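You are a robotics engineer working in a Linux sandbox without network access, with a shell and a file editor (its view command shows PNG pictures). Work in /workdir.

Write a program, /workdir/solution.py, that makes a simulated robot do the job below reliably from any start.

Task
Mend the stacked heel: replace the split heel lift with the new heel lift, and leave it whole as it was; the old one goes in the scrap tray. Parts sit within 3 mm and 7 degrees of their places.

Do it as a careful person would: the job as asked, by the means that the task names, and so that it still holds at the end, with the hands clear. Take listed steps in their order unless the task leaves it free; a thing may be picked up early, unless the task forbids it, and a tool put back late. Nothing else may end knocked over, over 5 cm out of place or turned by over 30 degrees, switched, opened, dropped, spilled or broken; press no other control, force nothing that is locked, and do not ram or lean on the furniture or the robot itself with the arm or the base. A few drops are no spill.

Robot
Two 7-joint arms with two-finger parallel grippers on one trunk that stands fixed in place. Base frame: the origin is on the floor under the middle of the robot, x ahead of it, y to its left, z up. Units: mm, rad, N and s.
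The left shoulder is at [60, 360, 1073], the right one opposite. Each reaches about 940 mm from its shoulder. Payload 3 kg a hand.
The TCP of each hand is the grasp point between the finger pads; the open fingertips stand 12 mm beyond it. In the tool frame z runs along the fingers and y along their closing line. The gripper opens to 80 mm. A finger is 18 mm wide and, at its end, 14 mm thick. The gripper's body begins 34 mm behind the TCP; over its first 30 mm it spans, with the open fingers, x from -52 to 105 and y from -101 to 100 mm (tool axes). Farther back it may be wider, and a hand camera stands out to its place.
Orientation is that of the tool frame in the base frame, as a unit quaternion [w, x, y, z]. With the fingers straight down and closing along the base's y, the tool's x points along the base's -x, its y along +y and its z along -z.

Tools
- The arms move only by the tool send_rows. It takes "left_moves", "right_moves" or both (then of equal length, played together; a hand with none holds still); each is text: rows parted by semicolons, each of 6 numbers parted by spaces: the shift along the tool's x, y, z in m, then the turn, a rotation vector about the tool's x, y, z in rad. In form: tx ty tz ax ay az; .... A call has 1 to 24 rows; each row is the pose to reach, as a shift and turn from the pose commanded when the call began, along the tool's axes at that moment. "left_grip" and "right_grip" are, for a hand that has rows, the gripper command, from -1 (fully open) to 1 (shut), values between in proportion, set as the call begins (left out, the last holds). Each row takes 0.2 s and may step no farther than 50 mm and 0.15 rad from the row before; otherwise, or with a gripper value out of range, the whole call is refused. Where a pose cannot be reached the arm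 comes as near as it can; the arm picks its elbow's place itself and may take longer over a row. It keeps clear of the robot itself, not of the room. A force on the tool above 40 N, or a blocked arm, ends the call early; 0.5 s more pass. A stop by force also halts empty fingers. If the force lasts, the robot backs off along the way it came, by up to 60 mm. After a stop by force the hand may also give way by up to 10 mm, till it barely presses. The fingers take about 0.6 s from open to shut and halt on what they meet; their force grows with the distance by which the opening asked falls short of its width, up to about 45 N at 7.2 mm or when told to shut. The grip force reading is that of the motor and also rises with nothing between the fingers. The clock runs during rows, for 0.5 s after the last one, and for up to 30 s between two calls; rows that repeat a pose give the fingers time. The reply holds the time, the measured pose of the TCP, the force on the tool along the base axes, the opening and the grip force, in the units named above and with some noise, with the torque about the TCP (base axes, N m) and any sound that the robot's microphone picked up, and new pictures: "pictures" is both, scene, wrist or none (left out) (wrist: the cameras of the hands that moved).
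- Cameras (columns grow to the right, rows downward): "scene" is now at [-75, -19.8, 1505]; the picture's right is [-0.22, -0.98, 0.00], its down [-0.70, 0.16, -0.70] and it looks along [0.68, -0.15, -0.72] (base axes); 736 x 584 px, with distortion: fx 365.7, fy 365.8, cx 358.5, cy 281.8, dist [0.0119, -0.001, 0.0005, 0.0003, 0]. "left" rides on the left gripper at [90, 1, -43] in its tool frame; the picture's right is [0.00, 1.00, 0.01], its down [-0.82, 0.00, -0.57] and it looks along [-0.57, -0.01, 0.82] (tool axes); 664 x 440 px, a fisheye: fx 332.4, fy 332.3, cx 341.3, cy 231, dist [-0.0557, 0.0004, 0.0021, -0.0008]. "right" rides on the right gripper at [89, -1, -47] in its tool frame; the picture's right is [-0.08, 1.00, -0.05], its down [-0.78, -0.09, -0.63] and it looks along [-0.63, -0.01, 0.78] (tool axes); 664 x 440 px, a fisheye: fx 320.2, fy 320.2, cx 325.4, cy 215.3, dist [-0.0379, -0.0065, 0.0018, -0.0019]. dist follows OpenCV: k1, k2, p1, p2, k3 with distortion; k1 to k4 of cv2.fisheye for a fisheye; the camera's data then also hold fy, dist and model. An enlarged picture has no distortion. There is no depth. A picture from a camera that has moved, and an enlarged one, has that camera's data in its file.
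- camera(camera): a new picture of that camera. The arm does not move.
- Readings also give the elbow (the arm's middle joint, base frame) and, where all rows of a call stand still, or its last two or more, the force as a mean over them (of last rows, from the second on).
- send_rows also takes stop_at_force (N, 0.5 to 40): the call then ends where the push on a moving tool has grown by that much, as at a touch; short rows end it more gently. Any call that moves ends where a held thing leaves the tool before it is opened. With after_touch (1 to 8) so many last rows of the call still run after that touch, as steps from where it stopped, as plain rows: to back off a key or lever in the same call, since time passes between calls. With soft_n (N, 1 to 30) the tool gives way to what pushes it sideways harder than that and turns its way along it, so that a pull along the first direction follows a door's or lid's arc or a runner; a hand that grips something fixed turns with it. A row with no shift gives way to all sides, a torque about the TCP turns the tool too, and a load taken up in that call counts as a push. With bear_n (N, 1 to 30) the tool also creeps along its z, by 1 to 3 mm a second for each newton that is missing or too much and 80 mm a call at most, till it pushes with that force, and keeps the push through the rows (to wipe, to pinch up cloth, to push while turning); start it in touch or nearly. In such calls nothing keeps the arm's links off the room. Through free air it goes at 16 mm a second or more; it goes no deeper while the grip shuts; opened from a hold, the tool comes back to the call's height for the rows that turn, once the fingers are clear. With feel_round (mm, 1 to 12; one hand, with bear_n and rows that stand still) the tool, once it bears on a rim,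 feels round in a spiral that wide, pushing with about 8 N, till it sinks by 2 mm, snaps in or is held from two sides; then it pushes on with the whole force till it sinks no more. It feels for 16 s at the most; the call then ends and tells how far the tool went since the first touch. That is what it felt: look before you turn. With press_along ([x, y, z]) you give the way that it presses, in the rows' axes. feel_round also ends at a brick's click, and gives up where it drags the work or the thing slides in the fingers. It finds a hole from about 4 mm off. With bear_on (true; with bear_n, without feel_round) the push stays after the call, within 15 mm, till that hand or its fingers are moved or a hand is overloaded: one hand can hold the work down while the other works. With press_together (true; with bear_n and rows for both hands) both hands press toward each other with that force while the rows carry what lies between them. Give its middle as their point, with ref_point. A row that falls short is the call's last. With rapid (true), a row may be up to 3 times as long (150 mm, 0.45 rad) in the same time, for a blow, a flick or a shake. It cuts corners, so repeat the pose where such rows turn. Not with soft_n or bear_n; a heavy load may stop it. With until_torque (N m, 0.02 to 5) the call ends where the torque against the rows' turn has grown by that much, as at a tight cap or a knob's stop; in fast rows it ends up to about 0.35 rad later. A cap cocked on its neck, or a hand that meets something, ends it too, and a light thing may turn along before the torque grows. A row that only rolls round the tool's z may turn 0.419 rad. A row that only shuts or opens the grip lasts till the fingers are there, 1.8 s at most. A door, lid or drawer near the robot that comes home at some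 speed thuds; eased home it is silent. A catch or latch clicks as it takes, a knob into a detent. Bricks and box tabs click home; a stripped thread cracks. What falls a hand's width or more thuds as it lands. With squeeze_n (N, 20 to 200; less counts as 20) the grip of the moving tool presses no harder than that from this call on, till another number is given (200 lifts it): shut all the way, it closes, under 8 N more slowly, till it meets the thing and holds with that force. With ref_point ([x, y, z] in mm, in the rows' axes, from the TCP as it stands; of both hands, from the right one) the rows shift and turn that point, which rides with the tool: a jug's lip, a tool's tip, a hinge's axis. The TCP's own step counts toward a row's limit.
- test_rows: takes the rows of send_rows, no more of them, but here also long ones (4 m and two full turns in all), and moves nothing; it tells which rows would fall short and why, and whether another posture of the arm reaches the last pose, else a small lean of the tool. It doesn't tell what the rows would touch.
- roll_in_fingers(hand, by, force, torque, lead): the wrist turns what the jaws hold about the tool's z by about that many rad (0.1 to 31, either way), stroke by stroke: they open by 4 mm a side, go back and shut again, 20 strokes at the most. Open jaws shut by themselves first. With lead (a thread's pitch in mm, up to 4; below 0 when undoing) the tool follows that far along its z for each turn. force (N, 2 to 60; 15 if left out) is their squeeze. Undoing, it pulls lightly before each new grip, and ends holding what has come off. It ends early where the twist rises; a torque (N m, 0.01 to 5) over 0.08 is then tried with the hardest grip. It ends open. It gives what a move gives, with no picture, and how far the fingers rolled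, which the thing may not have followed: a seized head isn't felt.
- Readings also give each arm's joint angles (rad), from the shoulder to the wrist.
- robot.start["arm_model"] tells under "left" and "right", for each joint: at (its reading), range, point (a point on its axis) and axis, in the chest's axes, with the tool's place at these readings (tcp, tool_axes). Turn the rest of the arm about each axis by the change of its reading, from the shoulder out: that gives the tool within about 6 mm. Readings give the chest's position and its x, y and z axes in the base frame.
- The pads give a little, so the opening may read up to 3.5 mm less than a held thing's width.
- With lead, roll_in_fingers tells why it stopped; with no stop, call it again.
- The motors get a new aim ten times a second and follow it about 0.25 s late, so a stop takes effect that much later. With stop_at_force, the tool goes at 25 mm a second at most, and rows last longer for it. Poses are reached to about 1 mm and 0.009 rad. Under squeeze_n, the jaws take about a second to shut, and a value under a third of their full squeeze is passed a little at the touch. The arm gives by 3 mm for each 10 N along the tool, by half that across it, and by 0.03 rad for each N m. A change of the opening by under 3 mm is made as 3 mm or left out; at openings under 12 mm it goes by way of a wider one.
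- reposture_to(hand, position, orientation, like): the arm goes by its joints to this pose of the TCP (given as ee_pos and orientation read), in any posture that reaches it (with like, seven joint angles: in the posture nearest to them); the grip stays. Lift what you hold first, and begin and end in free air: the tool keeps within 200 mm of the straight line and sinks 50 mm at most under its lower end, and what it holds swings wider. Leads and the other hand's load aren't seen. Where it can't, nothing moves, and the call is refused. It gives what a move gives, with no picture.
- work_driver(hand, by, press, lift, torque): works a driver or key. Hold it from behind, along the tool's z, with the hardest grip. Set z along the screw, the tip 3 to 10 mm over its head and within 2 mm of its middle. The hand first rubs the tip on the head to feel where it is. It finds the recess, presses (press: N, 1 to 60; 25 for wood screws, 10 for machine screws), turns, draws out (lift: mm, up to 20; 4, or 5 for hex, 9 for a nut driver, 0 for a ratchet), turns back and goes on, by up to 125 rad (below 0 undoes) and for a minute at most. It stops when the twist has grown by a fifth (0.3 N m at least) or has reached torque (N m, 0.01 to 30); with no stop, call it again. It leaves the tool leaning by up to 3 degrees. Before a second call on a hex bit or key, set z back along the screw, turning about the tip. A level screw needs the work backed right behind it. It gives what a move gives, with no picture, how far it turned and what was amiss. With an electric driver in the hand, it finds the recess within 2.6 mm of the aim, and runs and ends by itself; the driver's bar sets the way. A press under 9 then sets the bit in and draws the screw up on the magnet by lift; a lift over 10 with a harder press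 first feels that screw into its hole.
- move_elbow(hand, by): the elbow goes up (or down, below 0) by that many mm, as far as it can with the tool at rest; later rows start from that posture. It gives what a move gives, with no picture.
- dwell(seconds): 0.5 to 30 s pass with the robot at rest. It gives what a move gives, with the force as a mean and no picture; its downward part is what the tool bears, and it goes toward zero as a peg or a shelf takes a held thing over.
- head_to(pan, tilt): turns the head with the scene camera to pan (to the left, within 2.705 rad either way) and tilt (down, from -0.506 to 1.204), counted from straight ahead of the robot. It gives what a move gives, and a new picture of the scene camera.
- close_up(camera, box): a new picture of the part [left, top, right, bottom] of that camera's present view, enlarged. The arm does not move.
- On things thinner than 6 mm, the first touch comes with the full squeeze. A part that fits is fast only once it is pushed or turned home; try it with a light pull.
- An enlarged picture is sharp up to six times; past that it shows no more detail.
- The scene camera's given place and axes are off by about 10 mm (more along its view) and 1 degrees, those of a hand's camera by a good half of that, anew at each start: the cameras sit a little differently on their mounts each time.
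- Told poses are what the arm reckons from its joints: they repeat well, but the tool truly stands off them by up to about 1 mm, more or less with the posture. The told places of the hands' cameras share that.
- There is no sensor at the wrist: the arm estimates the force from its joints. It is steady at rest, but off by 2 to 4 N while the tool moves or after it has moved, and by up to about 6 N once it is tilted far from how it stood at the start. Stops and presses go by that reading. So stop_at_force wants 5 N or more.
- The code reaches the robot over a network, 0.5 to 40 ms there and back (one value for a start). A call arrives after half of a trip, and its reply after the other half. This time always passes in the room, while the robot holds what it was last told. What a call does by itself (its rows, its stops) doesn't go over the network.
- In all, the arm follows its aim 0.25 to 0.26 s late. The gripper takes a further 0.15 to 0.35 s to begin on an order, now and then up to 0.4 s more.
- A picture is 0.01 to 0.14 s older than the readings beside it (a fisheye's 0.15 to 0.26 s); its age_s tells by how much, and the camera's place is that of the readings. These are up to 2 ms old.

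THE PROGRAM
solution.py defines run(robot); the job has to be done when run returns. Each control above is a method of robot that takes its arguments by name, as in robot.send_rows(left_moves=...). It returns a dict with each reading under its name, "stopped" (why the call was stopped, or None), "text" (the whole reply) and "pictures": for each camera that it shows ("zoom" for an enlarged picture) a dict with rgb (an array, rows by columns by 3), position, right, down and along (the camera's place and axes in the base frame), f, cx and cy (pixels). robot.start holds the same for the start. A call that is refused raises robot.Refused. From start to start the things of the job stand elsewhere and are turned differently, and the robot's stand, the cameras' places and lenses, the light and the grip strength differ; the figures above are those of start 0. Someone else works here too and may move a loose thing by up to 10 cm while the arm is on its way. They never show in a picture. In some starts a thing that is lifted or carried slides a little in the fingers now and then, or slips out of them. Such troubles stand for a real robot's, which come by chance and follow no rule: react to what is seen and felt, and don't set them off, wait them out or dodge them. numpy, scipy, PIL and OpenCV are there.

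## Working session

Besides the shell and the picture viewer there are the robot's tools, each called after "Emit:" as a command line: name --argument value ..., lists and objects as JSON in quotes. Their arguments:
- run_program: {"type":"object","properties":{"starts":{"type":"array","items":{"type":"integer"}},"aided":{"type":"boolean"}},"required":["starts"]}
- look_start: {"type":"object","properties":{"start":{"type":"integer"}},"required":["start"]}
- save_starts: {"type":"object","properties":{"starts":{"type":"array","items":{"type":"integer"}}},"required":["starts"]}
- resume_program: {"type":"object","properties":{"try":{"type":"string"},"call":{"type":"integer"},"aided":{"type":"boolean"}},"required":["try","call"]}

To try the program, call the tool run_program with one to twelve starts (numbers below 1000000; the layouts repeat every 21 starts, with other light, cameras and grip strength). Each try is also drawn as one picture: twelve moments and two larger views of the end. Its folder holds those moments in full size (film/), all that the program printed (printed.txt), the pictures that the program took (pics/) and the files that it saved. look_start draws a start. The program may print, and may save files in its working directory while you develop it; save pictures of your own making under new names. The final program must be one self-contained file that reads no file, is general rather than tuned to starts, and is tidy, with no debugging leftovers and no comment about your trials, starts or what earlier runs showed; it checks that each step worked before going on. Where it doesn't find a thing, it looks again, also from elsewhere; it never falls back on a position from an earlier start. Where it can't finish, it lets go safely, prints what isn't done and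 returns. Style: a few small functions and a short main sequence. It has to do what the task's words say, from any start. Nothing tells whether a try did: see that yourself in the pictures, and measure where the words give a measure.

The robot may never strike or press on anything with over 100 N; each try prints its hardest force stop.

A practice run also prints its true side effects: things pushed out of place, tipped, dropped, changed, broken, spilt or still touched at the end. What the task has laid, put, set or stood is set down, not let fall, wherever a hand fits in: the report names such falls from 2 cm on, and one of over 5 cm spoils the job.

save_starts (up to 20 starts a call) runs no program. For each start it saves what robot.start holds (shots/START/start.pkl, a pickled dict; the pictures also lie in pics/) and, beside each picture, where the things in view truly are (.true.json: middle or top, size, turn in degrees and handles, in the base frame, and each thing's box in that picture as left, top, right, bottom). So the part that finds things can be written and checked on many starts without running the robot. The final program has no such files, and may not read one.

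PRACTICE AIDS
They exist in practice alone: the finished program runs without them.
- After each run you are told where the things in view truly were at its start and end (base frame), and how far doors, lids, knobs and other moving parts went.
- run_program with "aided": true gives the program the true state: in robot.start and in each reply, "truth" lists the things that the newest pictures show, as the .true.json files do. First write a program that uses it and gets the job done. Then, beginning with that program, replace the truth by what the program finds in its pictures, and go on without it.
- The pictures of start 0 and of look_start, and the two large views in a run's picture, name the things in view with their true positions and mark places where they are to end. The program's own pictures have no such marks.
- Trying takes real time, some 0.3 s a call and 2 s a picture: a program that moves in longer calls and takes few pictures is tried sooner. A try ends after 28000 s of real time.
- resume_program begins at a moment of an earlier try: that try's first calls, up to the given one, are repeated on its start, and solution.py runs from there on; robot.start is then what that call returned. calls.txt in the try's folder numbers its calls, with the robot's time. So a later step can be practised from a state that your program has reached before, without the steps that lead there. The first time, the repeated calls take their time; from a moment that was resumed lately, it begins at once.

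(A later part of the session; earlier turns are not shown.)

Emit:
run_program --starts '[3,7,8,11,14,15,16,17]' --aided true

```text
start 3: the program crashed; ended at 5 s after 3 calls; force stops 0; side effects: none; picture: runs/014_start3/film.png
truly, at the start (base frame, mm): heel lift middle [737.0, -279.0, 826.0], turned -92.0 degrees; new heel lift middle [701.0, 50.0, 736.0], turned -172.0 degrees; heel lift middle [737.0, -281.0, 846.0], turned -92.0 degrees; heel lift middle [737.0, -282.0, 856.0], turned -92.0 degrees; rubber heel tip middle [737.0, -283.0, 867.0], turned -92.0 degrees; split heel lift middle [737.0, -280.0, 836.0], turned -92.0 degrees; heel scrap top [623.0, -607.0, 720.0], turned -76.0 degrees; lift rest middle [709.0, 65.0, 724.0], turned -113.0 degrees; scrap tray middle [623.0, -607.0, 729.0], turned -76.0 degrees; scooter battery middle [836.0, -180.0, 768.0], turned -58.0 degrees
truly, at the end (base frame, mm): heel lift middle [737.0, -279.0, 826.0], turned -92.0 degrees; new heel lift middle [701.0, 50.0, 736.0], turned -172.0 degrees; heel lift middle [737.0, -281.0, 846.0], turned -92.0 degrees; heel lift middle [737.0, -282.0, 856.0], turned -92.0 degrees; rubber heel tip middle [737.0, -283.0, 867.0], turned -92.0 degrees; split heel lift middle [737.0, -280.0, 836.0], turned -92.0 degrees; heel scrap top [623.0, -607.0, 720.0], turned -76.0 degrees; scrap tray middle [623.0, -607.0, 729.0], turned -76.0 degrees

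Traceback (most recent call last):
  File "solution.py", line 1157, in run
    try: _run(r)
         ~~~~^^^
  File "solution.py", line 1133, in run
    mend(shop)
    ~~~~^^^^^^
  File "solution.py", line 1117, in mend
    level = shop.persist(measure_heel)
  File "solution.py", line 659, in persist
    return step(self, *args)
  File "solution.py", line 749, in measure_heel
    views, places = circle_round(shop, arm, model, shop.heel)
                    ~~~~~~~~~~~~^^^^^^^^^^^^^^^^^^^^^^^^^^^^^
  File "solution.py", line 703, in circle_round
    above = arm.polar(arm.bearing(point), min(arm.distance(point), 735), shop.clear_z + height)
                                              ^^^^^^^^^^^^
AttributeError: 'Arm' object has no attribute 'distance'

start 7: the program crashed; ended at 5 s after 3 calls; force stops 0; side effects: none; picture: runs/014_start7/film.png
truly, at the start (base frame, mm): heel lift middle [662.0, -345.0, 823.0], turned -96.0 degrees; new heel lift middle [687.0, 23.0, 732.0], turned -143.0 degrees; heel lift middle [662.0, -347.0, 842.0], turned -96.0 degrees; heel lift middle [662.0, -348.0, 852.0], turned -96.0 degrees; rubber heel tip middle [662.0, -349.0, 863.0], turned -96.0 degrees; split heel lift middle [662.0, -346.0, 832.0], turned -96.0 degrees; heel scrap top [616.0, -579.0, 716.0], turned -74.0 degrees; lift rest middle [688.0, 24.0, 720.0], turned -143.0 degrees; mobile phone middle [778.0, -56.0, 716.0], turned -47.0 degrees; scrap tray middle [616.0, -579.0, 725.0], turned -74.0 degrees; coin middle [853.0, 33.0, 714.0], turned -102.0 degrees; rechargeable cell middle [709.0, -664.0, 738.0], turned -54.0 degrees; scooter battery middle [854.0, -250.0, 764.0], turned -81.0 degrees
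truly, at the end (base frame, mm): heel lift middle [662.0, -345.0, 823.0], turned -96.0 degrees; new heel lift middle [687.0, 23.0, 732.0], turned -143.0 degrees; heel lift middle [662.0, -347.0, 842.0], turned -96.0 degrees; heel lift middle [662.0, -348.0, 852.0], turned -96.0 degrees; rubber heel tip middle [662.0, -349.0, 863.0], turned -96.0 degrees; split heel lift middle [662.0, -346.0, 832.0], turned -96.0 degrees; heel scrap top [616.0, -579.0, 716.0], turned -74.0 degrees; scrap tray middle [616.0, -579.0, 725.0], turned -74.0 degrees; rechargeable cell middle [709.0, -664.0, 738.0], turned -54.0 degrees

Traceback (most recent call last):
  File "solution.py", line 1157, in run
    try: _run(r)
         ~~~~^^^
  File "solution.py", line 1133, in run
    mend(shop)
    ~~~~^^^^^^
  File "solution.py", line 1117, in mend
    level = shop.persist(measure_heel)
  File "solution.py", line 659, in persist
    return step(self, *args)
  File "solution.py", line 749, in measure_heel
    views, places = circle_round(shop, arm, model, shop.heel)
                    ~~~~~~~~~~~~^^^^^^^^^^^^^^^^^^^^^^^^^^^^^
  File "solution.py", line 703, in circle_round
    above = arm.polar(arm.bearing(point), min(arm.distance(point), 735), shop.clear_z + height)
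                                              ^^^^^^^^^^^^
AttributeError: 'Arm' object has no attribute 'distance'

start 8: the program crashed; ended at 5 s after 3 calls; force stops 0; side effects: none; picture: runs/014_start8/film.png
truly, at the start (base frame, mm): heel lift middle [368.0, -787.0, 831.0], turned -133.0 degrees; new heel lift middle [581.0, -485.0, 741.0], turned -90.0 degrees; heel lift middle [367.0, -789.0, 851.0], turned -133.0 degrees; heel lift middle [366.0, -789.0, 861.0], turned -133.0 degrees; rubber heel tip middle [366.0, -790.0, 871.0], turned -133.0 degrees; split heel lift middle [368.0, -788.0, 841.0], turned -133.0 degrees; heel scrap top [165.0, -955.0, 725.0], turned -160.0 degrees
truly, at the end (base frame, mm): heel lift middle [368.0, -787.0, 831.0], turned -133.0 degrees; new heel lift middle [581.0, -485.0, 741.0], turned -90.0 degrees; heel lift middle [367.0, -789.0, 851.0], turned -133.0 degrees; heel lift middle [366.0, -789.0, 861.0], turned -133.0 degrees; rubber heel tip middle [366.0, -790.0, 871.0], turned -133.0 degrees; split heel lift middle [368.0, -788.0, 841.0], turned -133.0 degrees; heel scrap top [165.0, -955.0, 725.0], turned -160.0 degrees

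Traceback (most recent call last):
  File "solution.py", line 1157, in run
    try: _run(r)
         ~~~~^^^
  File "solution.py", line 1133, in run
    mend(shop)
    ~~~~^^^^^^
  File "solution.py", line 1117, in mend
    level = shop.persist(measure_heel)
  File "solution.py", line 659, in persist
    return step(self, *args)
  File "solution.py", line 749, in measure_heel
    views, places = circle_round(shop, arm, model, shop.heel)
                    ~~~~~~~~~~~~^^^^^^^^^^^^^^^^^^^^^^^^^^^^^
  File "solution.py", line 703, in circle_round
    above = arm.polar(arm.bearing(point), min(arm.distance(point), 735), shop.clear_z + height)
                                              ^^^^^^^^^^^^
AttributeError: 'Arm' object has no attribute 'distance'

start 11: the program crashed; ended at 5 s after 3 calls; force stops 0; side effects: none; picture: runs/014_start11/film.png
truly, at the start (base frame, mm): heel lift middle [756.0, -240.0, 824.0], turned -87.0 degrees; new heel lift middle [706.0, 52.0, 733.0], turned 124.0 degrees; heel lift middle [756.0, -242.0, 843.0], turned -87.0 degrees; heel lift middle [756.0, -243.0, 853.0], turned -87.0 degrees; rubber heel tip middle [756.0, -244.0, 864.0], turned -87.0 degrees; split heel lift middle [756.0, -241.0, 834.0], turned -87.0 degrees; heel scrap top [789.0, -497.0, 718.0], turned -84.0 degrees; lift rest middle [712.0, 37.0, 721.0], turned -80.0 degrees
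truly, at the end (base frame, mm): heel lift middle [756.0, -240.0, 824.0], turned -87.0 degrees; new heel lift middle [706.0, 52.0, 733.0], turned 124.0 degrees; heel lift middle [756.0, -242.0, 843.0], turned -87.0 degrees; heel lift middle [756.0, -243.0, 853.0], turned -87.0 degrees; rubber heel tip middle [756.0, -244.0, 864.0], turned -87.0 degrees; split heel lift middle [756.0, -241.0, 834.0], turned -87.0 degrees; heel scrap top [789.0, -497.0, 718.0], turned -84.0 degrees

Traceback (most recent call last):
  File "solution.py", line 1157, in run
    try: _run(r)
         ~~~~^^^
  File "solution.py", line 1133, in run
    mend(shop)
    ~~~~^^^^^^
  File "solution.py", line 1117, in mend
    level = shop.persist(measure_heel)
  File "solution.py", line 659, in persist
    return step(self, *args)
  File "solution.py", line 749, in measure_heel
    views, places = circle_round(shop, arm, model, shop.heel)
                    ~~~~~~~~~~~~^^^^^^^^^^^^^^^^^^^^^^^^^^^^^
  File "solution.py", line 703, in circle_round
    above = arm.polar(arm.bearing(point), min(arm.distance(point), 735), shop.clear_z + height)
                                              ^^^^^^^^^^^^
AttributeError: 'Arm' object has no attribute 'distance'

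start 14: the program crashed; ended at 5 s after 3 calls; force stops 0; side effects: none; picture: runs/014_start14/film.png
truly, at the start (base frame, mm): heel lift middle [745.0, -246.0, 820.0], turned -87.0 degrees; new heel lift middle [636.0, 46.0, 730.0], turned -115.0 degrees; heel lift middle [746.0, -248.0, 840.0], turned -87.0 degrees; heel lift middle [746.0, -249.0, 850.0], turned -87.0 degrees; rubber heel tip middle [746.0, -250.0, 860.0], turned -87.0 degrees; split heel lift middle [746.0, -247.0, 830.0], turned -87.0 degrees; heel scrap top [669.0, -601.0, 714.0], turned -77.0 degrees; lift rest middle [636.0, 46.0, 717.0], turned -115.0 degrees; scooter battery middle [841.0, -152.0, 762.0], turned -72.0 degrees; mobile phone middle [826.0, 53.0, 714.0], turned 16.0 degrees; bobble remover power middle [976.0, 60.0, 787.0], slid to -0.0 (shut 0.0, open 14.0); steamer filler cap middle [1045.0, -18.0, 882.0], turned -54.0 degrees
truly, at the end (base frame, mm): heel lift middle [745.0, -246.0, 820.0], turned -87.0 degrees; new heel lift middle [636.0, 46.0, 730.0], turned -115.0 degrees; heel lift middle [746.0, -248.0, 840.0], turned -87.0 degrees; heel lift middle [746.0, -249.0, 850.0], turned -87.0 degrees; rubber heel tip middle [746.0, -250.0, 860.0], turned -87.0 degrees; split heel lift middle [746.0, -247.0, 830.0], turned -87.0 degrees; heel scrap top [669.0, -601.0, 714.0], turned -77.0 degrees
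truly, parts that move: bobble remover power slides from 0 (shut) to 14 (open) mm: -0 at the start, -0 to -0 on the way, -0 at the end

Traceback (most recent call last):
  File "solution.py", line 1157, in run
    try: _run(r)
         ~~~~^^^
  File "solution.py", line 1133, in run
    mend(shop)
    ~~~~^^^^^^
  File "solution.py", line 1117, in mend
    level = shop.persist(measure_heel)
  File "solution.py", line 659, in persist
    return step(self, *args)
  File "solution.py", line 749, in measure_heel
    views, places = circle_round(shop, arm, model, shop.heel)
                    ~~~~~~~~~~~~^^^^^^^^^^^^^^^^^^^^^^^^^^^^^
  File "solution.py", line 703, in circle_round
    above = arm.polar(arm.bearing(point), min(arm.distance(point), 735), shop.clear_z + height)
                                              ^^^^^^^^^^^^
AttributeError: 'Arm' object has no attribute 'distance'

start 15: the program crashed; ended at 5 s after 3 calls; force stops 0; side effects: none; picture: runs/014_start15/film.png
truly, at the start (base frame, mm): heel lift middle [721.0, -268.0, 839.0], turned -85.0 degrees; new heel lift middle [699.0, -653.0, 748.0], turned -136.0 degrees; heel lift middle [721.0, -270.0, 859.0], turned -85.0 degrees; heel lift middle [721.0, -271.0, 869.0], turned -85.0 degrees; rubber heel tip middle [721.0, -272.0, 879.0], turned -85.0 degrees; split heel lift middle [721.0, -269.0, 849.0], turned -85.0 degrees; heel scrap top [656.0, 43.0, 733.0], turned -79.0 degrees; scrap tray middle [656.0, 43.0, 742.0], turned -79.0 degrees
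truly, at the end (base frame, mm): heel lift middle [721.0, -268.0, 839.0], turned -85.0 degrees; new heel lift middle [699.0, -653.0, 748.0], turned -136.0 degrees; heel lift middle [721.0, -270.0, 859.0], turned -85.0 degrees; heel lift middle [721.0, -271.0, 869.0], turned -85.0 degrees; rubber heel tip middle [721.0, -272.0, 879.0], turned -85.0 degrees; split heel lift middle [721.0, -269.0, 849.0], turned -85.0 degrees; heel scrap top [656.0, 43.0, 733.0], turned -79.0 degrees

Traceback (most recent call last):
  File "solution.py", line 1157, in run
    try: _run(r)
         ~~~~^^^
  File "solution.py", line 1133, in run
    mend(shop)
    ~~~~^^^^^^
  File "solution.py", line 1117, in mend
    level = shop.persist(measure_heel)
  File "solution.py", line 659, in persist
    return step(self, *args)
  File "solution.py", line 749, in measure_heel
    views, places = circle_round(shop, arm, model, shop.heel)
                    ~~~~~~~~~~~~^^^^^^^^^^^^^^^^^^^^^^^^^^^^^
  File "solution.py", line 703, in circle_round
    above = arm.polar(arm.bearing(point), min(arm.distance(point), 735), shop.clear_z + height)
                                              ^^^^^^^^^^^^
AttributeError: 'Arm' object has no attribute 'distance'

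start 16: the program crashed; ended at 4 s after 3 calls; force stops 0; side effects: none; picture: runs/014_start16/film.png
truly, at the start (base frame, mm): heel lift middle [716.0, -301.0, 827.0], turned -93.0 degrees; new heel lift middle [759.0, 78.0, 736.0], turned 137.0 degrees; heel lift middle [716.0, -303.0, 846.0], turned -93.0 degrees; heel lift middle [716.0, -304.0, 856.0], turned -93.0 degrees; rubber heel tip middle [716.0, -305.0, 867.0], turned -93.0 degrees; split heel lift middle [716.0, -302.0, 836.0], turned -93.0 degrees; heel scrap top [628.0, -550.0, 720.0], turned -70.0 degrees; scrap tray middle [628.0, -550.0, 729.0], turned -70.0 degrees
truly, at the end (base frame, mm): heel lift middle [716.0, -301.0, 827.0], turned -93.0 degrees; new heel lift middle [759.0, 78.0, 736.0], turned 137.0 degrees; heel lift middle [716.0, -303.0, 846.0], turned -93.0 degrees; heel lift middle [716.0, -304.0, 856.0], turned -93.0 degrees; rubber heel tip middle [716.0, -305.0, 867.0], turned -93.0 degrees; split heel lift middle [716.0, -302.0, 836.0], turned -93.0 degrees; heel scrap top [628.0, -550.0, 720.0], turned -70.0 degrees; scrap tray middle [628.0, -550.0, 729.0], turned -70.0 degrees

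Traceback (most recent call last):
  File "solution.py", line 1157, in run
    try: _run(r)
         ~~~~^^^
  File "solution.py", line 1133, in run
    mend(shop)
    ~~~~^^^^^^
  File "solution.py", line 1117, in mend
    level = shop.persist(measure_heel)
  File "solution.py", line 659, in persist
    return step(self, *args)
  File "solution.py", line 749, in measure_heel
    views, places = circle_round(shop, arm, model, shop.heel)
                    ~~~~~~~~~~~~^^^^^^^^^^^^^^^^^^^^^^^^^^^^^
  File "solution.py", line 703, in circle_round
    above = arm.polar(arm.bearing(point), min(arm.distance(point), 735), shop.clear_z + height)
                                              ^^^^^^^^^^^^
AttributeError: 'Arm' object has no attribute 'distance'

start 17: the program crashed; ended at 4 s after 3 calls; force stops 0; side effects: none; picture: runs/014_start17/film.png
truly, at the start (base frame, mm): heel lift middle [776.0, -305.0, 828.0], turned -85.0 degrees; new heel lift middle [640.0, 68.0, 737.0], turned -124.0 degrees; heel lift middle [776.0, -307.0, 847.0], turned -85.0 degrees; heel lift middle [776.0, -308.0, 857.0], turned -85.0 degrees; rubber heel tip middle [776.0, -309.0, 868.0], turned -85.0 degrees; split heel lift middle [776.0, -306.0, 838.0], turned -85.0 degrees; heel scrap top [802.0, -638.0, 722.0], turned -96.0 degrees; lift rest middle [650.0, 68.0, 725.0], turned -114.0 degrees
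truly, at the end (base frame, mm): heel lift middle [776.0, -305.0, 828.0], turned -85.0 degrees; new heel lift middle [640.0, 68.0, 737.0], turned -124.0 degrees; heel lift middle [776.0, -307.0, 847.0], turned -85.0 degrees; heel lift middle [776.0, -308.0, 857.0], turned -85.0 degrees; rubber heel tip middle [776.0, -309.0, 868.0], turned -85.0 degrees; split heel lift middle [776.0, -306.0, 838.0], turned -85.0 degrees; heel scrap top [802.0, -638.0, 722.0], turned -96.0 degrees

Traceback (most recent call last):
  File "solution.py", line 1157, in run
    try: _run(r)
         ~~~~^^^
  File "solution.py", line 1133, in run
    mend(shop)
    ~~~~^^^^^^
  File "solution.py", line 1117, in mend
    level = shop.persist(measure_heel)
  File "solution.py", line 659, in persist
    return step(self, *args)
  File "solution.py", line 749, in measure_heel
    views, places = circle_round(shop, arm, model, shop.heel)
                    ~~~~~~~~~~~~^^^^^^^^^^^^^^^^^^^^^^^^^^^^^
  File "solution.py", line 703, in circle_round
    above = arm.polar(arm.bearing(point), min(arm.distance(point), 735), shop.clear_z + height)
                                              ^^^^^^^^^^^^
AttributeError: 'Arm' object has no attribute 'distance'
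```

```bash
cd /workdir && cat build.sh rec.py && wc -l p1.py p2.py p3.py
```

```text
cat p1.py p2.py p3.py rec.py > solution.py; python3 -c "import solution"

import sys as _sys, pickle as _pickle
class _Rec:
    """development wrapper: logs every call"""
    def __init__(s,robot):
        s._r=robot; s.start=robot.start; s.Refused=robot.Refused; s.log=[]; s.tag=''
        s._keep('start',{},robot.start)
    def _keep(s,name,kw,r):
        d={k:v for k,v in r.items() if k!='pictures'}
        d['pictures']={c:{k:v for k,v in p.items() if k!='rgb'} for c,p in r.get('pictures',{}).items()}
        s.log.append((name,s.tag,kw,d))
    def __getattr__(s,name):
        def f(**kw):
            r=getattr(s._r,name)(**kw); s._keep(name,kw,r); return r
        return f
_run=run
def run(robot):
    r=_Rec(robot); old=_sys.stdout; _sys.stdout=open('log.txt','w')
    try: _run(r)
    finally:
        _sys.stdout.close(); _sys.stdout=old; _pickle.dump(r.log,open('log.pkl','wb'))
        print('\n'.join(l.strip().replace('Trying again','T').replace('did not arrive (stopped in','')[:85] for l in open('log.txt') if not l.startswith(('#',' ')))[-600:])
def show(T):
    e=np.degrees(Rotation.from_matrix(T[:3,:3]).as_euler('ZYX'))
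    return '[%.1f %.1f %.1f | %.1f %.1f %.1f]'%(*T[:3,3],*e)
  391 p1.py
  188 p2.py
  559 p3.py
 1138 total
```

```bash
cd /workdir && cat p1.py
```

```text
"""Mend a stacked heel: unstack it down to the split lift, scrap that one, and restack with the new lift.

Poses are 4 x 4 matrices in the base frame (mm). A layer's frame lies on its narrow face, midway between
its two holes, with x toward the flat breast and z out of that face.
"""
from dataclasses import dataclass
from functools import cached_property
from itertools import product

import cv2
import numpy as np
from numpy.linalg import inv, norm
from scipy import ndimage
from scipy.optimize import least_squares
from scipy.spatial.transform import Rotation

# ---------------------------------------------------------------- geometry

THICK = 10.0
BREAST = 26.0
HOLE_X = 11.0
TIP_LEVEL = 4
HEEL_HEIGHT = 155.0
PINS_BELOW_TOP = 2.0
REST_HEIGHT = 14.0
TRAY = np.array([125.0, 105.0, 26.0])
TRAY_FLOOR = 4.0
FINGERTIP = 12.0
UP = np.array([0.0, 0.0, 1.0])


def pose(xyz=(0, 0, 0), yaw=0.0, pitch=0.0, roll=0.0):
    out = np.eye(4)
    out[:3, :3] = Rotation.from_euler("ZYX", [yaw, pitch, roll]).as_matrix()
    out[:3, 3] = xyz
    return out


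def twist(steps):
    """Poses from shifts and rotation vectors (... x 6)."""
    steps = np.array(steps, float)
    out = np.tile(np.eye(4), steps.shape[:-1] + (1, 1))
    out[..., :3, :3] = Rotation.from_rotvec(steps[..., 3:]).as_matrix()
    out[..., :3, 3] = steps[..., :3]
    return out


def untwist(frame):
    return np.r_[frame[:3, 3], Rotation.from_matrix(frame[:3, :3]).as_rotvec()]


def apply(frame, points):
    return points @ np.swapaxes(frame[..., :3, :3], -1, -2) + frame[..., None, :3, 3]


def yaw_of(frame):
    return np.arctan2(frame[1, 0], frame[0, 0])


def raised(frame, height):
    return pose(height * UP) @ frame


def close(first, second, shift, turn):
    step = untwist(inv(first) @ second)
    return norm(step[:3]) < shift and norm(step[3:]) < turn


def wrap(angle):
    return (angle + np.pi) % (2 * np.pi) - np.pi


def grid(*axes):
    return np.stack(np.meshgrid(*axes, indexing="ij"), -1).reshape(-1, len(axes)).astype(float)


def span(reach, step):
    return np.arange(-round(reach / step), round(reach / step) + 1) * step


def turned_over(place):
    """The frame on a layer's other face."""
    return place @ pose(-THICK * UP, roll=np.pi)


def upper_face(place):
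    return place if place[2, 2] > 0 else turned_over(place)


def levelled(place):
    return pose(place[:3, 3], yaw_of(place), roll=np.pi * (place[2, 2] < 0))


# ---------------------------------------------------------------- edge models
# A model is an array of edge samples: point, tangent, and the normals of the two faces that meet there.

def edge(points, tangents, first, second):
    return np.stack(np.broadcast_arrays(points, tangents, first, second), 1).astype(float)


def width(level):
    return 58.0 - 2.6 * level


def outline(level, z, face=None):
    """The heel's D-shaped section at this level."""
    radius = width(level) / 2
    centre = BREAST - (59.0 - 2.0 * level) + radius
    angles = np.radians(np.linspace(94, 266, 26))
    normals = [(np.cos(a), np.sin(a), 0) for a in angles]
    points = [(centre + (radius - 0.1) * x, (radius - 0.1) * y, z) for x, y, _ in normals]
    for side in (-1, 1):
        points += [(x, side * radius, z) for x in np.linspace(centre + 1, BREAST - 1.5, 10)]
        normals += [(0, side, 0)] * 10
    points += [(BREAST, y, z) for y in np.linspace(1.5 - radius, radius - 1.5, 18)]
    normals = np.array(normals + [(1, 0, 0)] * 18, float)
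    wall = normals + np.outer(np.interp(normals[:, 0], [-1, 0, 1], [0.2, 0.13, 0]), UP)
    return edge(np.array(points), np.cross(UP, normals), wall, wall if face is None else face)


def holes(z, face):
    angles = np.linspace(0, 2 * np.pi, 12, endpoint=False)
    rays = np.c_[np.cos(angles), np.sin(angles), 0 * angles]
    return np.concatenate([edge(radius * rays + (x, 0, z) - depth * face, np.cross(UP, rays), face, face)
                           for x in (-HOLE_X, HOLE_X) for radius, depth in ((3.8, 0), (2.8, 1))])


def ribs():
    halves = [18.5] * 5 + [16.5, 12.0]
    points = [(BREAST - 7 - 6 * k + side, half * part, 0.4)
              for k, half in enumerate(halves) for side in (-1, 1) for part in (-0.8, 0, 0.8)]
    ends = [(BREAST - 7 - 6 * k, half * side, 0.4) for k, half in enumerate(halves) for side in (-1, 1)]
    return np.concatenate([edge(np.array(points), (0, 1, 0), UP, UP), edge(np.array(ends), (1, 0, 0), UP, UP)])


def layer_model(level):
    marks = [ribs()] if level == TIP_LEVEL else [holes(0, UP), outline(level + 0.4, -THICK / 2)]
    return np.concatenate([outline(level + 1, 0, UP), outline(level, -THICK, -UP), holes(-THICK, -UP), *marks])


def stack_model(top):
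    """The heel up to the layer `top`, in that layer's frame."""
    seams = [outline(level - 0.2 * (level % 1), THICK * (level - top - 1)) for level in np.arange(0.5, top, 0.5)]
    return np.concatenate([layer_model(top), *seams])


def tray_model():
    x, y = TRAY[:2] / 2
    return np.concatenate([edge(grid(span(x - 10, 4), (-y, y), [0]), (1, 0, 0), UP, UP),
                           edge(grid((-x, x), span(y - 10, 4), [0]), (0, 1, 0), UP, UP)])


def visible(model, place, view):
    sight = (inv(place) @ view.camera)[:3, 3] - model[:, 0]
    facing = np.einsum("nkj,nj->nk", model[:, 2:], sight) / norm(sight, axis=1)[:, None]
    return model[facing.max(1) > 0.12]


# ---------------------------------------------------------------- pictures

DARK = 20.0


class View:
    """A picture with its camera; `fix` corrects the camera's told pose and `white` its colour cast."""

    def __init__(self, picture, fix=np.eye(4), white=1.0):
        self.picture, self.white = picture, white
        self.told = pose(picture["position"])
        axes = np.column_stack([picture[k] for k in ("right", "down", "along")])
        self.told[:3, :3] = Rotation.from_matrix(axes).as_matrix()
        self.camera = self.told @ fix
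        self.size = np.array(picture["rgb"].shape[1::-1])

    @cached_property
    def tone(self):
        return np.log(cv2.GaussianBlur(np.asarray(self.picture["rgb"], np.float32), (0, 0), 0.7) + DARK)

    def project(self, points, camera=None):
        x, y, z = np.moveaxis(apply(inv(self.camera if camera is None else camera), points), -1, 0)
        lens, k = self.picture, self.picture.get("dist")
        if lens.get("model") == "fisheye":
            radius = np.hypot(x, y) + 1e-9
            angle = np.arctan2(radius, z)
            scale = angle * np.polyval([*k[::-1], 1], np.minimum(angle, 1.3) ** 2) / radius
            x, y = x * scale, y * scale
        else:
            x, y = x / np.maximum(z, 1), y / np.maximum(z, 1)
        return np.stack([lens["f"] * x + lens["cx"], lens.get("fy", lens["f"]) * y + lens["cy"]], -1)

    def ray(self, pixel):
        lens = self.picture
        offset = np.subtract(pixel, (lens["cx"], lens["cy"])) / (lens["f"], lens.get("fy", lens["f"]))
        return self.camera[:3, :3] @ (*offset, 1)

    def pixels_per_mm(self, point):
        return self.picture["f"] / max(apply(inv(self.camera), point[None])[0, 2], 1)

    def inside(self, pixels):
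        return ((pixels >= 2) & (pixels <= self.size - 3)).all(-1)

    def tones_at(self, points):
        return sample(self.tone, self.project(points))

    def warmth_at(self, points):
        """Red against blue, from -1 to 1, whatever the brightness."""
        rgb = (np.exp(self.tones_at(points)) - DARK) / self.white
        return (rgb[..., 0] - rgb[..., 2]) / (rgb.sum(-1) + DARK)

    def cast(self):
        """The usual colour of the picture's bright parts."""
        rgb = self.picture["rgb"].reshape(-1, 3).astype(float)
        bright = rgb[rgb.min(1) >= np.percentile(rgb.min(1), 70)]
        return np.median(bright / bright.mean(1, keepdims=True), 0)

    def from_above(self, centre, reach, step):
        """The picture redrawn as a map of the level plane through `centre`."""
        ticks = span(reach, step)
        points = centre + np.stack([*np.meshgrid(ticks, -ticks), np.zeros((len(ticks),) * 2)], -1)
        pixels = self.project(points)
        rgb = np.asarray(self.picture["rgb"], np.float32)
        rgb = cv2.GaussianBlur(rgb, (0, 0), np.clip(0.4 * step * self.pixels_per_mm(centre), 0.3, 5))
        x, y, height = (self.camera[:3, 3] - points[0, 0]) / step
        return View(dict(rgb=sample(rgb, pixels) * self.inside(pixels)[..., None], position=self.camera[:3, 3],
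                         right=(1, 0, 0), down=(0, -1, 0), along=-UP, f=height, cx=x, cy=-y)), points

    def edge_field(self, blur):
        """Each pixel's edge direction, as a doubled angle whose length levels off at 1."""
        gx, gy = (cv2.Sobel(self.tone, -1, *order, scale=1 / 8) for order in ((1, 0), (0, 1)))
        tensor = np.dstack([(gy * gy - gx * gx).sum(2), -2 * (gx * gy).sum(2), (gx * gx + gy * gy).sum(2)])
        tensor = cv2.GaussianBlur(tensor, (0, 0), blur)
        strength = tensor[..., 2:]
        return tensor[..., :2] / (strength + 2 * np.percentile(strength[strength > 1e-9], 30) + 4e-5 / blur)


def sample(image, pixels):
    flat = np.clip(pixels, -9, 9999).astype(np.float32).reshape(-1, pixels.shape[-2], 2)
    parts = [cv2.remap(image, flat[k:k + 30000], None, cv2.INTER_LINEAR, borderMode=cv2.BORDER_REPLICATE)
             for k in range(0, len(flat), 30000)]
    return np.concatenate(parts).reshape(pixels.shape[:-1] + image.shape[2:])


# ---------------------------------------------------------------- fitting models to pictures

def drawn(view, model, places):
    """Pixels and unit directions of a model's edges."""
    pixels = view.project(apply(places, model[:, 0]))
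    along = view.project(apply(places, model[:, 0] + 0.1 * model[:, 1])) - pixels
    return pixels, along / (norm(along, axis=-1, keepdims=True) + 1e-12)


def doubled(directions):
    x, y = np.moveaxis(directions, -1, 0)
    return np.stack([x * x - y * y, 2 * x * y], -1)


def candidates(view, model, centre, reach, count, step=1.5):
    """The best (score, pose) matches of a model's upper face on the level plane through `centre`."""
    face = model[model[:, 3, 2] == 1]
    half = int(norm(face[:, 0], axis=1).max() / step) + 2
    plan, points = view.from_above(centre, reach + half * step, step)
    field = plan.edge_field(0.8).astype(np.float32)
    yaws, scores = np.radians(np.arange(0, 360, 5)), []
    for yaw in yaws:
        turned = face[:, :2] @ pose(yaw=yaw)[:2, :3].T * (1, -1)
        columns, rows = np.rint(turned[:, 0] / step + half).astype(int).T
        template = np.zeros((2 * half + 1, 2 * half + 1, 2), np.float32)
        np.add.at(template, (rows, columns), doubled(turned[:, 1]) / len(face))
        scores.append(cv2.matchTemplate(field, template, cv2.TM_CCORR))
    best, turn = np.max(scores, 0), np.argmax(scores, 0)
    peaks = sorted(zip(*np.nonzero(best == ndimage.maximum_filter(best, int(20 / step)))), key=lambda p: -best[p])
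    return [(best[r, c], pose(points[r + half, c + half], yaws[turn[r, c]])) for r, c in peaks[:count]]


def best_places(view, model, places, blur, count=1):
    """Distinct ones of these similar poses at which the model's edges agree best with the picture."""
    middle = places[len(places) // 2]
    model = visible(model, middle, view)
    field = view.edge_field(max(blur * view.pixels_per_mm(middle[:3, 3]), 0.8))
    scores = []
    for batch in np.array_split(places, len(places) // 2000 + 1):
        pixels, along = drawn(view, model, batch)
        scores.append(((sample(field, pixels) * doubled(along)).sum(-1) * view.inside(pixels)).mean(-1))
    ranked, best = places[np.argsort(-np.concatenate(scores))], []
    while len(ranked) and len(best) < count:
        best.append(ranked[0])
        marks = apply(ranked, model[::12, 0])
        ranked = ranked[norm(marks - marks[0], axis=-1).max(1) > 4 * blur]
    return best


def edge_matches(view, model, place, reach):
    """For each visible model point: the picture's edge next to it, the normal there (mm per pixel), the gap in mm."""
    model = visible(model, place, view)
    pixels, along = drawn(view, model, place)
    across = along[:, ::-1] * (1, -1)
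    scale = view.pixels_per_mm(place[:3, 3])
    ticks = span(max(reach * scale, 1.5) + 3, 0.5)
    probes = pixels[:, None] + ticks[:, None] * across[:, None]
    profile = np.mean([sample(view.tone, probes + side * scale * along[:, None]) for side in span(0.5, 0.25)], 0)
    slope = np.sqrt(ndimage.gaussian_filter1d((np.gradient(profile, 0.5, axis=1) ** 2).sum(-1), 0.45 * scale, axis=1))
    before, middle, after = slope[:, :-2], slope[:, 1:-1], slope[:, 2:]
    peak = (middle > before) & (middle >= after) & (middle > 0.004 + 1.5 * np.percentile(slope, 20))
    merit = peak * np.sqrt(middle) * np.exp(-0.5 * (ticks[1:-1] / max(0.6 * reach * scale, 1)) ** 2)
    at = np.arange(len(model)), merit.argmax(1)
    bend = np.minimum(before[at] - 2 * middle[at] + after[at], -1e-9)
    gap = ticks[1:-1][at[1]] + 0.25 * (before[at] - after[at]) / bend
    gap[~(peak[at] & view.inside(pixels))] = np.nan
    return model[:, 0], pixels + gap[:, None] * across, across / scale, gap / scale


def misfit(view, matches, place, camera=None):
    points, pixels, normals, gaps = matches
    return ((view.project(apply(place, points), camera) - pixels) * normals).sum(1)[np.isfinite(gaps)]


def support(view, model, place):
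    """The share of the model's visible edges that the picture bears out."""
    gaps = edge_matches(view, model, place, 0.5)[3]
    return np.mean(np.abs(gaps) < max(0.3, 0.8 / view.pixels_per_mm(place[:3, 3])))


def refine(view, model, place, free=(0, 1, 2, 5)):
    """Fit the pose along these of its own six axes."""
    axes = np.eye(6)[list(free)] * (1, 1, 1, 0.03, 0.03, 0.03)
    for reach in (2.0, 1.4, 1.0, 0.7, 0.5):
        matches = edge_matches(view, model, place, reach)
        step = least_squares(lambda x: np.r_[misfit(view, matches, place @ twist(x @ axes)), 0.01 * x],
                             np.zeros(len(free)), loss="cauchy", f_scale=reach / 4, max_nfev=12).x
        place = place @ twist(step @ axes)
    return place


def best_fit(view, model, guesses, free=(0, 1, 2, 5)):
    """(support, pose) of the best refined guess."""
    places = [refine(view, model, guess, free) for guess in guesses]
    return max(((support(view, model, place), place) for place in places), key=lambda fit: fit[0])


def fit_flat(view, model, centres, reach):
    """(support, pose) of a model that lies level near one of these points."""
    found = sorted((c for centre in centres for c in candidates(view, model, centre, reach, 1, 1.0)),
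                   key=lambda c: -c[0])
    return best_fit(view, model, [place @ pose((x, 0, 0)) for _, place in found[:3] for x in (0, -6, 6)])


def fit_loose(view, model, place):
    """(support, pose) of a layer that lies about there: as expected if that fits, else leaning or upside down."""
    near = place @ twist(grid(span(4, 1), span(4, 1), span(2, 2), [0], [0], span(0.08, 0.04)))
    fits = [best_fit(view, model, [place, *best_places(view, model, near, 0.5, 3)])]
    leans = twist(grid(span(4.5, 1.5), span(4.5, 1.5), [0], span(0.5, 0.125), span(0.5, 0.125), span(0.16, 0.08)))
    for face, doubt in ((place, 0.07), (turned_over(place), 0.12)):
        if max(fit for fit, _ in fits) < 0.78:
            fit, found = best_fit(view, model, best_places(view, model, face @ leans, 0.7, 6), range(6))
            fits.append((fit - doubt, found))
    print("#   fits", [round(f, 2) for f, _ in fits])
    return max(fits, key=lambda fit: fit[0])


def fit_camera(views, places, model, height):
    """The camera's correction and the thing's pose that reconcile several views of one level thing."""
    def unpack(x):
        return twist(x[:6] * (1, 1, 1, 0.01, 0.01, 0.01)), places[0] @ pose(x[6:9], 0.01 * x[9])

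    def anchor(x):
        return np.r_[0.02 * x[:6], 30 * (unpack(x)[1][2, 3] - height)]

    def pose_errors(x):
        fix, place = unpack(x)
        errors = [untwist(inv(place) @ v.told @ fix @ inv(v.camera) @ p) for v, p in zip(views, places)]
        return np.r_[(np.array(errors) * (1, 1, 1, 10, 10, 50)).ravel(), anchor(x)]

    def edge_errors(x):
        fix, place = unpack(x)
        return np.concatenate([*(misfit(v, m, place, v.told @ fix) for v, m in zip(views, matches)), anchor(x)])

    matches = [edge_matches(v, model, refine(v, model, p, range(6)), 0.5) for v, p in zip(views, places)]
    x = least_squares(pose_errors, np.zeros(10), loss="soft_l1").x
    x = least_squares(edge_errors, x, loss="soft_l1").x
    return *unpack(x), np.abs(pose_errors(x)[:-7]).max()


def crack_marks(view, heel):
    """For each lift, how dark the darkest upright mark is that crosses its side."""
    dips = []
    for level in np.arange(0.25, TIP_LEVEL, 0.5):
        side = np.sign((inv(heel) @ view.camera)[1, 3]) * width(level) / 2
        line = grid(np.arange(-9, BREAST - 2, 0.2), [side], [THICK * (level - TIP_LEVEL - 1)])
        light = view.tones_at(apply(heel, line)).mean(1)
        dips.append((ndimage.median_filter(light, 41, mode="nearest") - light).max())
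    return np.reshape(dips, (-1, 2)).min(1)
```

```bash
cd /workdir && cat p2.py
```

```text
# ---------------------------------------------------------------- the bench

HAND_BODY = np.concatenate([grid((-22, 22), span(104, 26), [36]), grid((-32, 32), span(104, 26), (85, 140)),
                            grid((-108, -75), (-16, 16), (30, 65)), grid([53], (-18, 18), (45, 90)),
                            grid((-46, 46), [0], (110, 160))])
BLOCKED = 1000
SHOE_DISCS = np.array([(-5, 38), (25, 38), (55, 38), (85, 44), (105, 44), (125, 45), (150, 42), (178, 34)])


class Bench:
    """A map of the bench top: where it is bare, where it ends, and which space over it was seen empty."""
    STEP, REACH = 2.5, 700

    def __init__(self, heel):
        self.centre = heel[:3, 3] - HEEL_HEIGHT * UP
        self.height = self.centre[2]
        self.shoe = apply(heel, grid(SHOE_DISCS[:, 0], [0], [0]))
        self.sights, self.bumps, self.bare, self.lines, self.front = [], [], False, 0, None

    def add(self, view, hand, loaded):
        plan, self.points = view.from_above(self.centre, self.REACH, self.STEP)
        rays = self.points - view.camera[:3, 3]
        limit = apply(hand, np.array([[-45.0 if loaded else -16.0, 0, -16]]))[0] - view.camera[:3, 3]
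        seen = (rays @ np.cross(hand[:3, 1], limit) > 0) & (norm(rays, axis=2) < -1.6 * rays[..., 2])
        seen &= ndimage.minimum_filter(plan.picture["rgb"].max(2), 5) > 0
        light = plan.tone.mean(2)
        rough = cv2.morphologyEx(plan.tone, cv2.MORPH_GRADIENT, np.ones((3, 3))).max(2)
        even = seen & (rough < 0.06)
        shade = plan.tone - np.median(plan.tone[even & (light >= np.percentile(light[even], 60))], 0)
        plain = seen & (rough < 0.13) & (np.ptp(shade, axis=2) < 0.15) & (shade.mean(2) > -0.6)
        labels = ndimage.label(ndimage.binary_opening(plain, iterations=3))[0]
        bare = (labels > 0) & (np.bincount(labels.ravel())[labels] * self.STEP ** 2 > 20000)
        self.bare = np.where(seen, bare, self.bare)
        self.lines |= cv2.Canny(np.uint8(60 * (light - np.log(DARK))), 25, 50) * seen
        self.sights.append((plan, bare.astype(np.float32)))

    def find_front(self):
        """The front edge is the longest straight line that runs between the shoe and the robot."""
        found = cv2.HoughLines(self.lines, 1, np.radians(0.25), 50)
        for distance, angle in [] if found is None else found.reshape(-1, 2):
            normal = np.array([np.cos(angle), -np.sin(angle), 0])
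            offset = normal @ self.points[0, 0] + distance * self.STEP
            normal, offset = normal * np.sign(offset), abs(offset)
            if normal @ self.centre - offset > 90 and normal @ self.centre > 0.7 * norm(self.centre[:2]):
                self.front = normal, offset
                return True
        return False

    def depth(self, points):
        """How far behind the front edge."""
        return points @ self.front[0] - self.front[1]

    def room(self):
        """For each map point, the distance to the nearest thing or edge."""
        return ndimage.distance_transform_edt(self.bare & (self.depth(self.points) > 0)) * self.STEP

    def room_at(self, point):
        return sample(self.room(), self.sights[0][0].project(np.array([[*point[:2], self.height]])))[0]

    def shoe_gap(self, points):
        beside = (norm(points[..., None, :2] - self.shoe[:, :2], axis=-1) - SHOE_DISCS[:, 1]).min(-1)
        return np.maximum(beside, points[..., 2] - self.shoe[0, 2])

    def unseen(self, points):
        """How many of the points lie in space that was not seen empty."""
        empty = self.depth(points) < 10
        for plan, bare in self.sights:
            empty |= sample(bare, plan.project(points)) > 0.5
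        return (~empty).sum(-1)

    def crowding(self, hands):
        """A cost for each hand pose: a little for unseen space, a lot for the shoe, the bench or an earlier bump."""
        points = apply(np.array(hands), HAND_BODY)
        gap = np.minimum(self.shoe_gap(points), 2 * (points[..., 2] - self.height - 3)).min(-1)
        bumps = sum(norm((points - apply(bump, HAND_BODY))[..., :2], axis=2).max(1) < 30 for bump in self.bumps)
        return self.unseen(points) + np.maximum(25 - gap, 0) + 100 * bumps + BLOCKED * (gap < 3)


# ---------------------------------------------------------------- an arm

class Miss(Exception):
    """A step did not work; it may be tried again."""


TOOL_TO_HAND = pose(pitch=np.pi)
STRETCH = 683.0


class Arm:
    """One arm with its camera. The hand's frame is the tool's, turned over: z up the wrist, x away from the camera."""

    def __init__(self, robot, side):
        self.robot, self.side, self.reply = robot, side, robot.start
        self.shoulder = np.add(robot.start["chest position"], robot.start["arm_model"][side]["point"][0])
        self.mid_turn = np.pi / 4 if side == "right" else -np.pi / 4
        self.lens = View(robot.start["pictures"][side])
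        self.mount = inv(self.hand) @ self.lens.told
        self.fix, self.white, self.calibrated = np.eye(4), 1.0, False
        self.grip, self.shut = None, False

    @property
    def hand(self):
        tool = pose(self.reply[f"{self.side}_ee_pos"])
        tool[:3, :3] = Rotation.from_quat(np.roll(self.reply[f"{self.side}_orientation"], -1)).as_matrix()
        return tool @ TOOL_TO_HAND

    @property
    def opening(self):
        return self.reply[f"{self.side}_grip_width"]

    @property
    def loaded(self):
        return self.shut and self.opening > 6 and self.reply[f"{self.side}_grip_force"] > 5

    def bearing(self, point):
        return np.arctan2(point[1] - self.shoulder[1], point[0] - self.shoulder[0])

    def polar(self, bearing, radius, z, pitch=0.0):
        return pose((*self.shoulder[:2], z), bearing) @ pose((radius, 0, 0), pitch=pitch)

    def slack(self, hand):
        """How much farther the arm could stretch at this pose; below 0 where it, or the wrist's turn, falls short."""
        flange = (hand[:3, 3] - self.shoulder) @ hand[:3, :3] + 207 * UP
        if abs(wrap(-np.arctan2(flange[1], flange[0]) - self.mid_turn)) > 2.8:
            return -1.0
        return STRETCH - np.hypot(norm(flange[:2]) - 88, flange[2])

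    def path(self, goal, step):
        """Poses along a straight line, the wrist turning the way that its stops allow."""
        ends = []
        for hand in (self.hand, goal):
            yaw, pitch, roll = Rotation.from_matrix(hand[:3, :3]).as_euler("ZYX")
            middle = self.bearing(hand[:3, 3]) + self.mid_turn
            ends.append(np.r_[hand[:3, 3], middle + wrap(yaw - middle), pitch, roll])
        change = ends[1] - ends[0]
        count = int(max(norm(change[:3]) / step, np.abs(change[3:]).sum() / 0.13)) + 1
        return [pose(row[:3], *row[3:]) for row in np.linspace(*ends, count + 1)[1:]]

    def send(self, hands, **options):
        rows = [untwist(TOOL_TO_HAND @ inv(self.hand) @ hand @ TOOL_TO_HAND) / (1e3, 1e3, 1e3, 1, 1, 1) for hand in hands]
        options[f"{self.side}_moves"] = "; ".join(" ".join(f"{value:.5f}" for value in row) for row in rows)
        try:
            self.reply = self.robot.send_rows(**options)
        except self.robot.Refused as why:
            raise Miss(f"a move was refused ({why})") from why
        arrived = not self.reply["stopped"] and close(self.hand, hands[-1], 10, 0.06)
        print("#", self.side, self.reply["t"], show(hands[-1]), "->", show(self.hand), self.reply[f"{self.side}_force"], self.opening, self.reply[f"{self.side}_grip_force"], self.reply["stopped"] or "", self.reply.get("sound", ""))
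        return arrived

    def go(self, goal, step=35.0, **options):
        """Move in a straight line; False if the hand was stopped on the way."""
        hands = self.path(goal, step) + [goal]
        return all(self.send(part, **options) for part in np.array_split(hands, len(hands) // 22 + 1))

    def move(self, goal, step=35.0, **options):
        if not self.go(goal, step, **options):
            raise Miss(f"the {self.side} hand did not arrive ({self.reply['stopped'] or 'out of reach'})")

    def rise(self, z):
        if self.hand[2, 3] < z - 5:
            self.move(raised(self.hand, z - self.hand[2, 3]), 25)

    def feel(self, goal, force):
        """Creep toward the goal until the hand is pushed back; gives how far above the goal it stands."""
        self.go(goal, 1.5, stop_at_force=force)
        return self.hand[2, 3] - goal[2, 3]

    def jaws(self, opening, ease=0.0):
        self.shut = opening == 0
        if abs(self.opening - opening) > 2:
            self.send([raised(self.hand, ease)] * 4, **{f"{self.side}_grip": 1 - opening / 40})

    def look(self):
        return View(self.robot.camera(camera=self.side)["pictures"][self.side], self.fix, self.white)

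    def look_at(self, point, radius):
        camera = self.hand @ self.mount @ self.fix
        pixel = self.lens.project(point[None], camera)[0]
        half = self.lens.picture["f"] * np.arctan2(radius, norm(point - camera[:3, 3]))
        return View(enlarge(self.robot, self.side, self.lens, pixel, half), self.fix, self.white)


def enlarge(robot, camera, view, pixel, half):
    half = min(half, view.size.min() / 2)
    pixel = np.clip(pixel, half, view.size - half)
    return robot.close_up(camera=camera, box=[int(v) for v in (*(pixel - half), *(pixel + half))])["pictures"]["zoom"]
```

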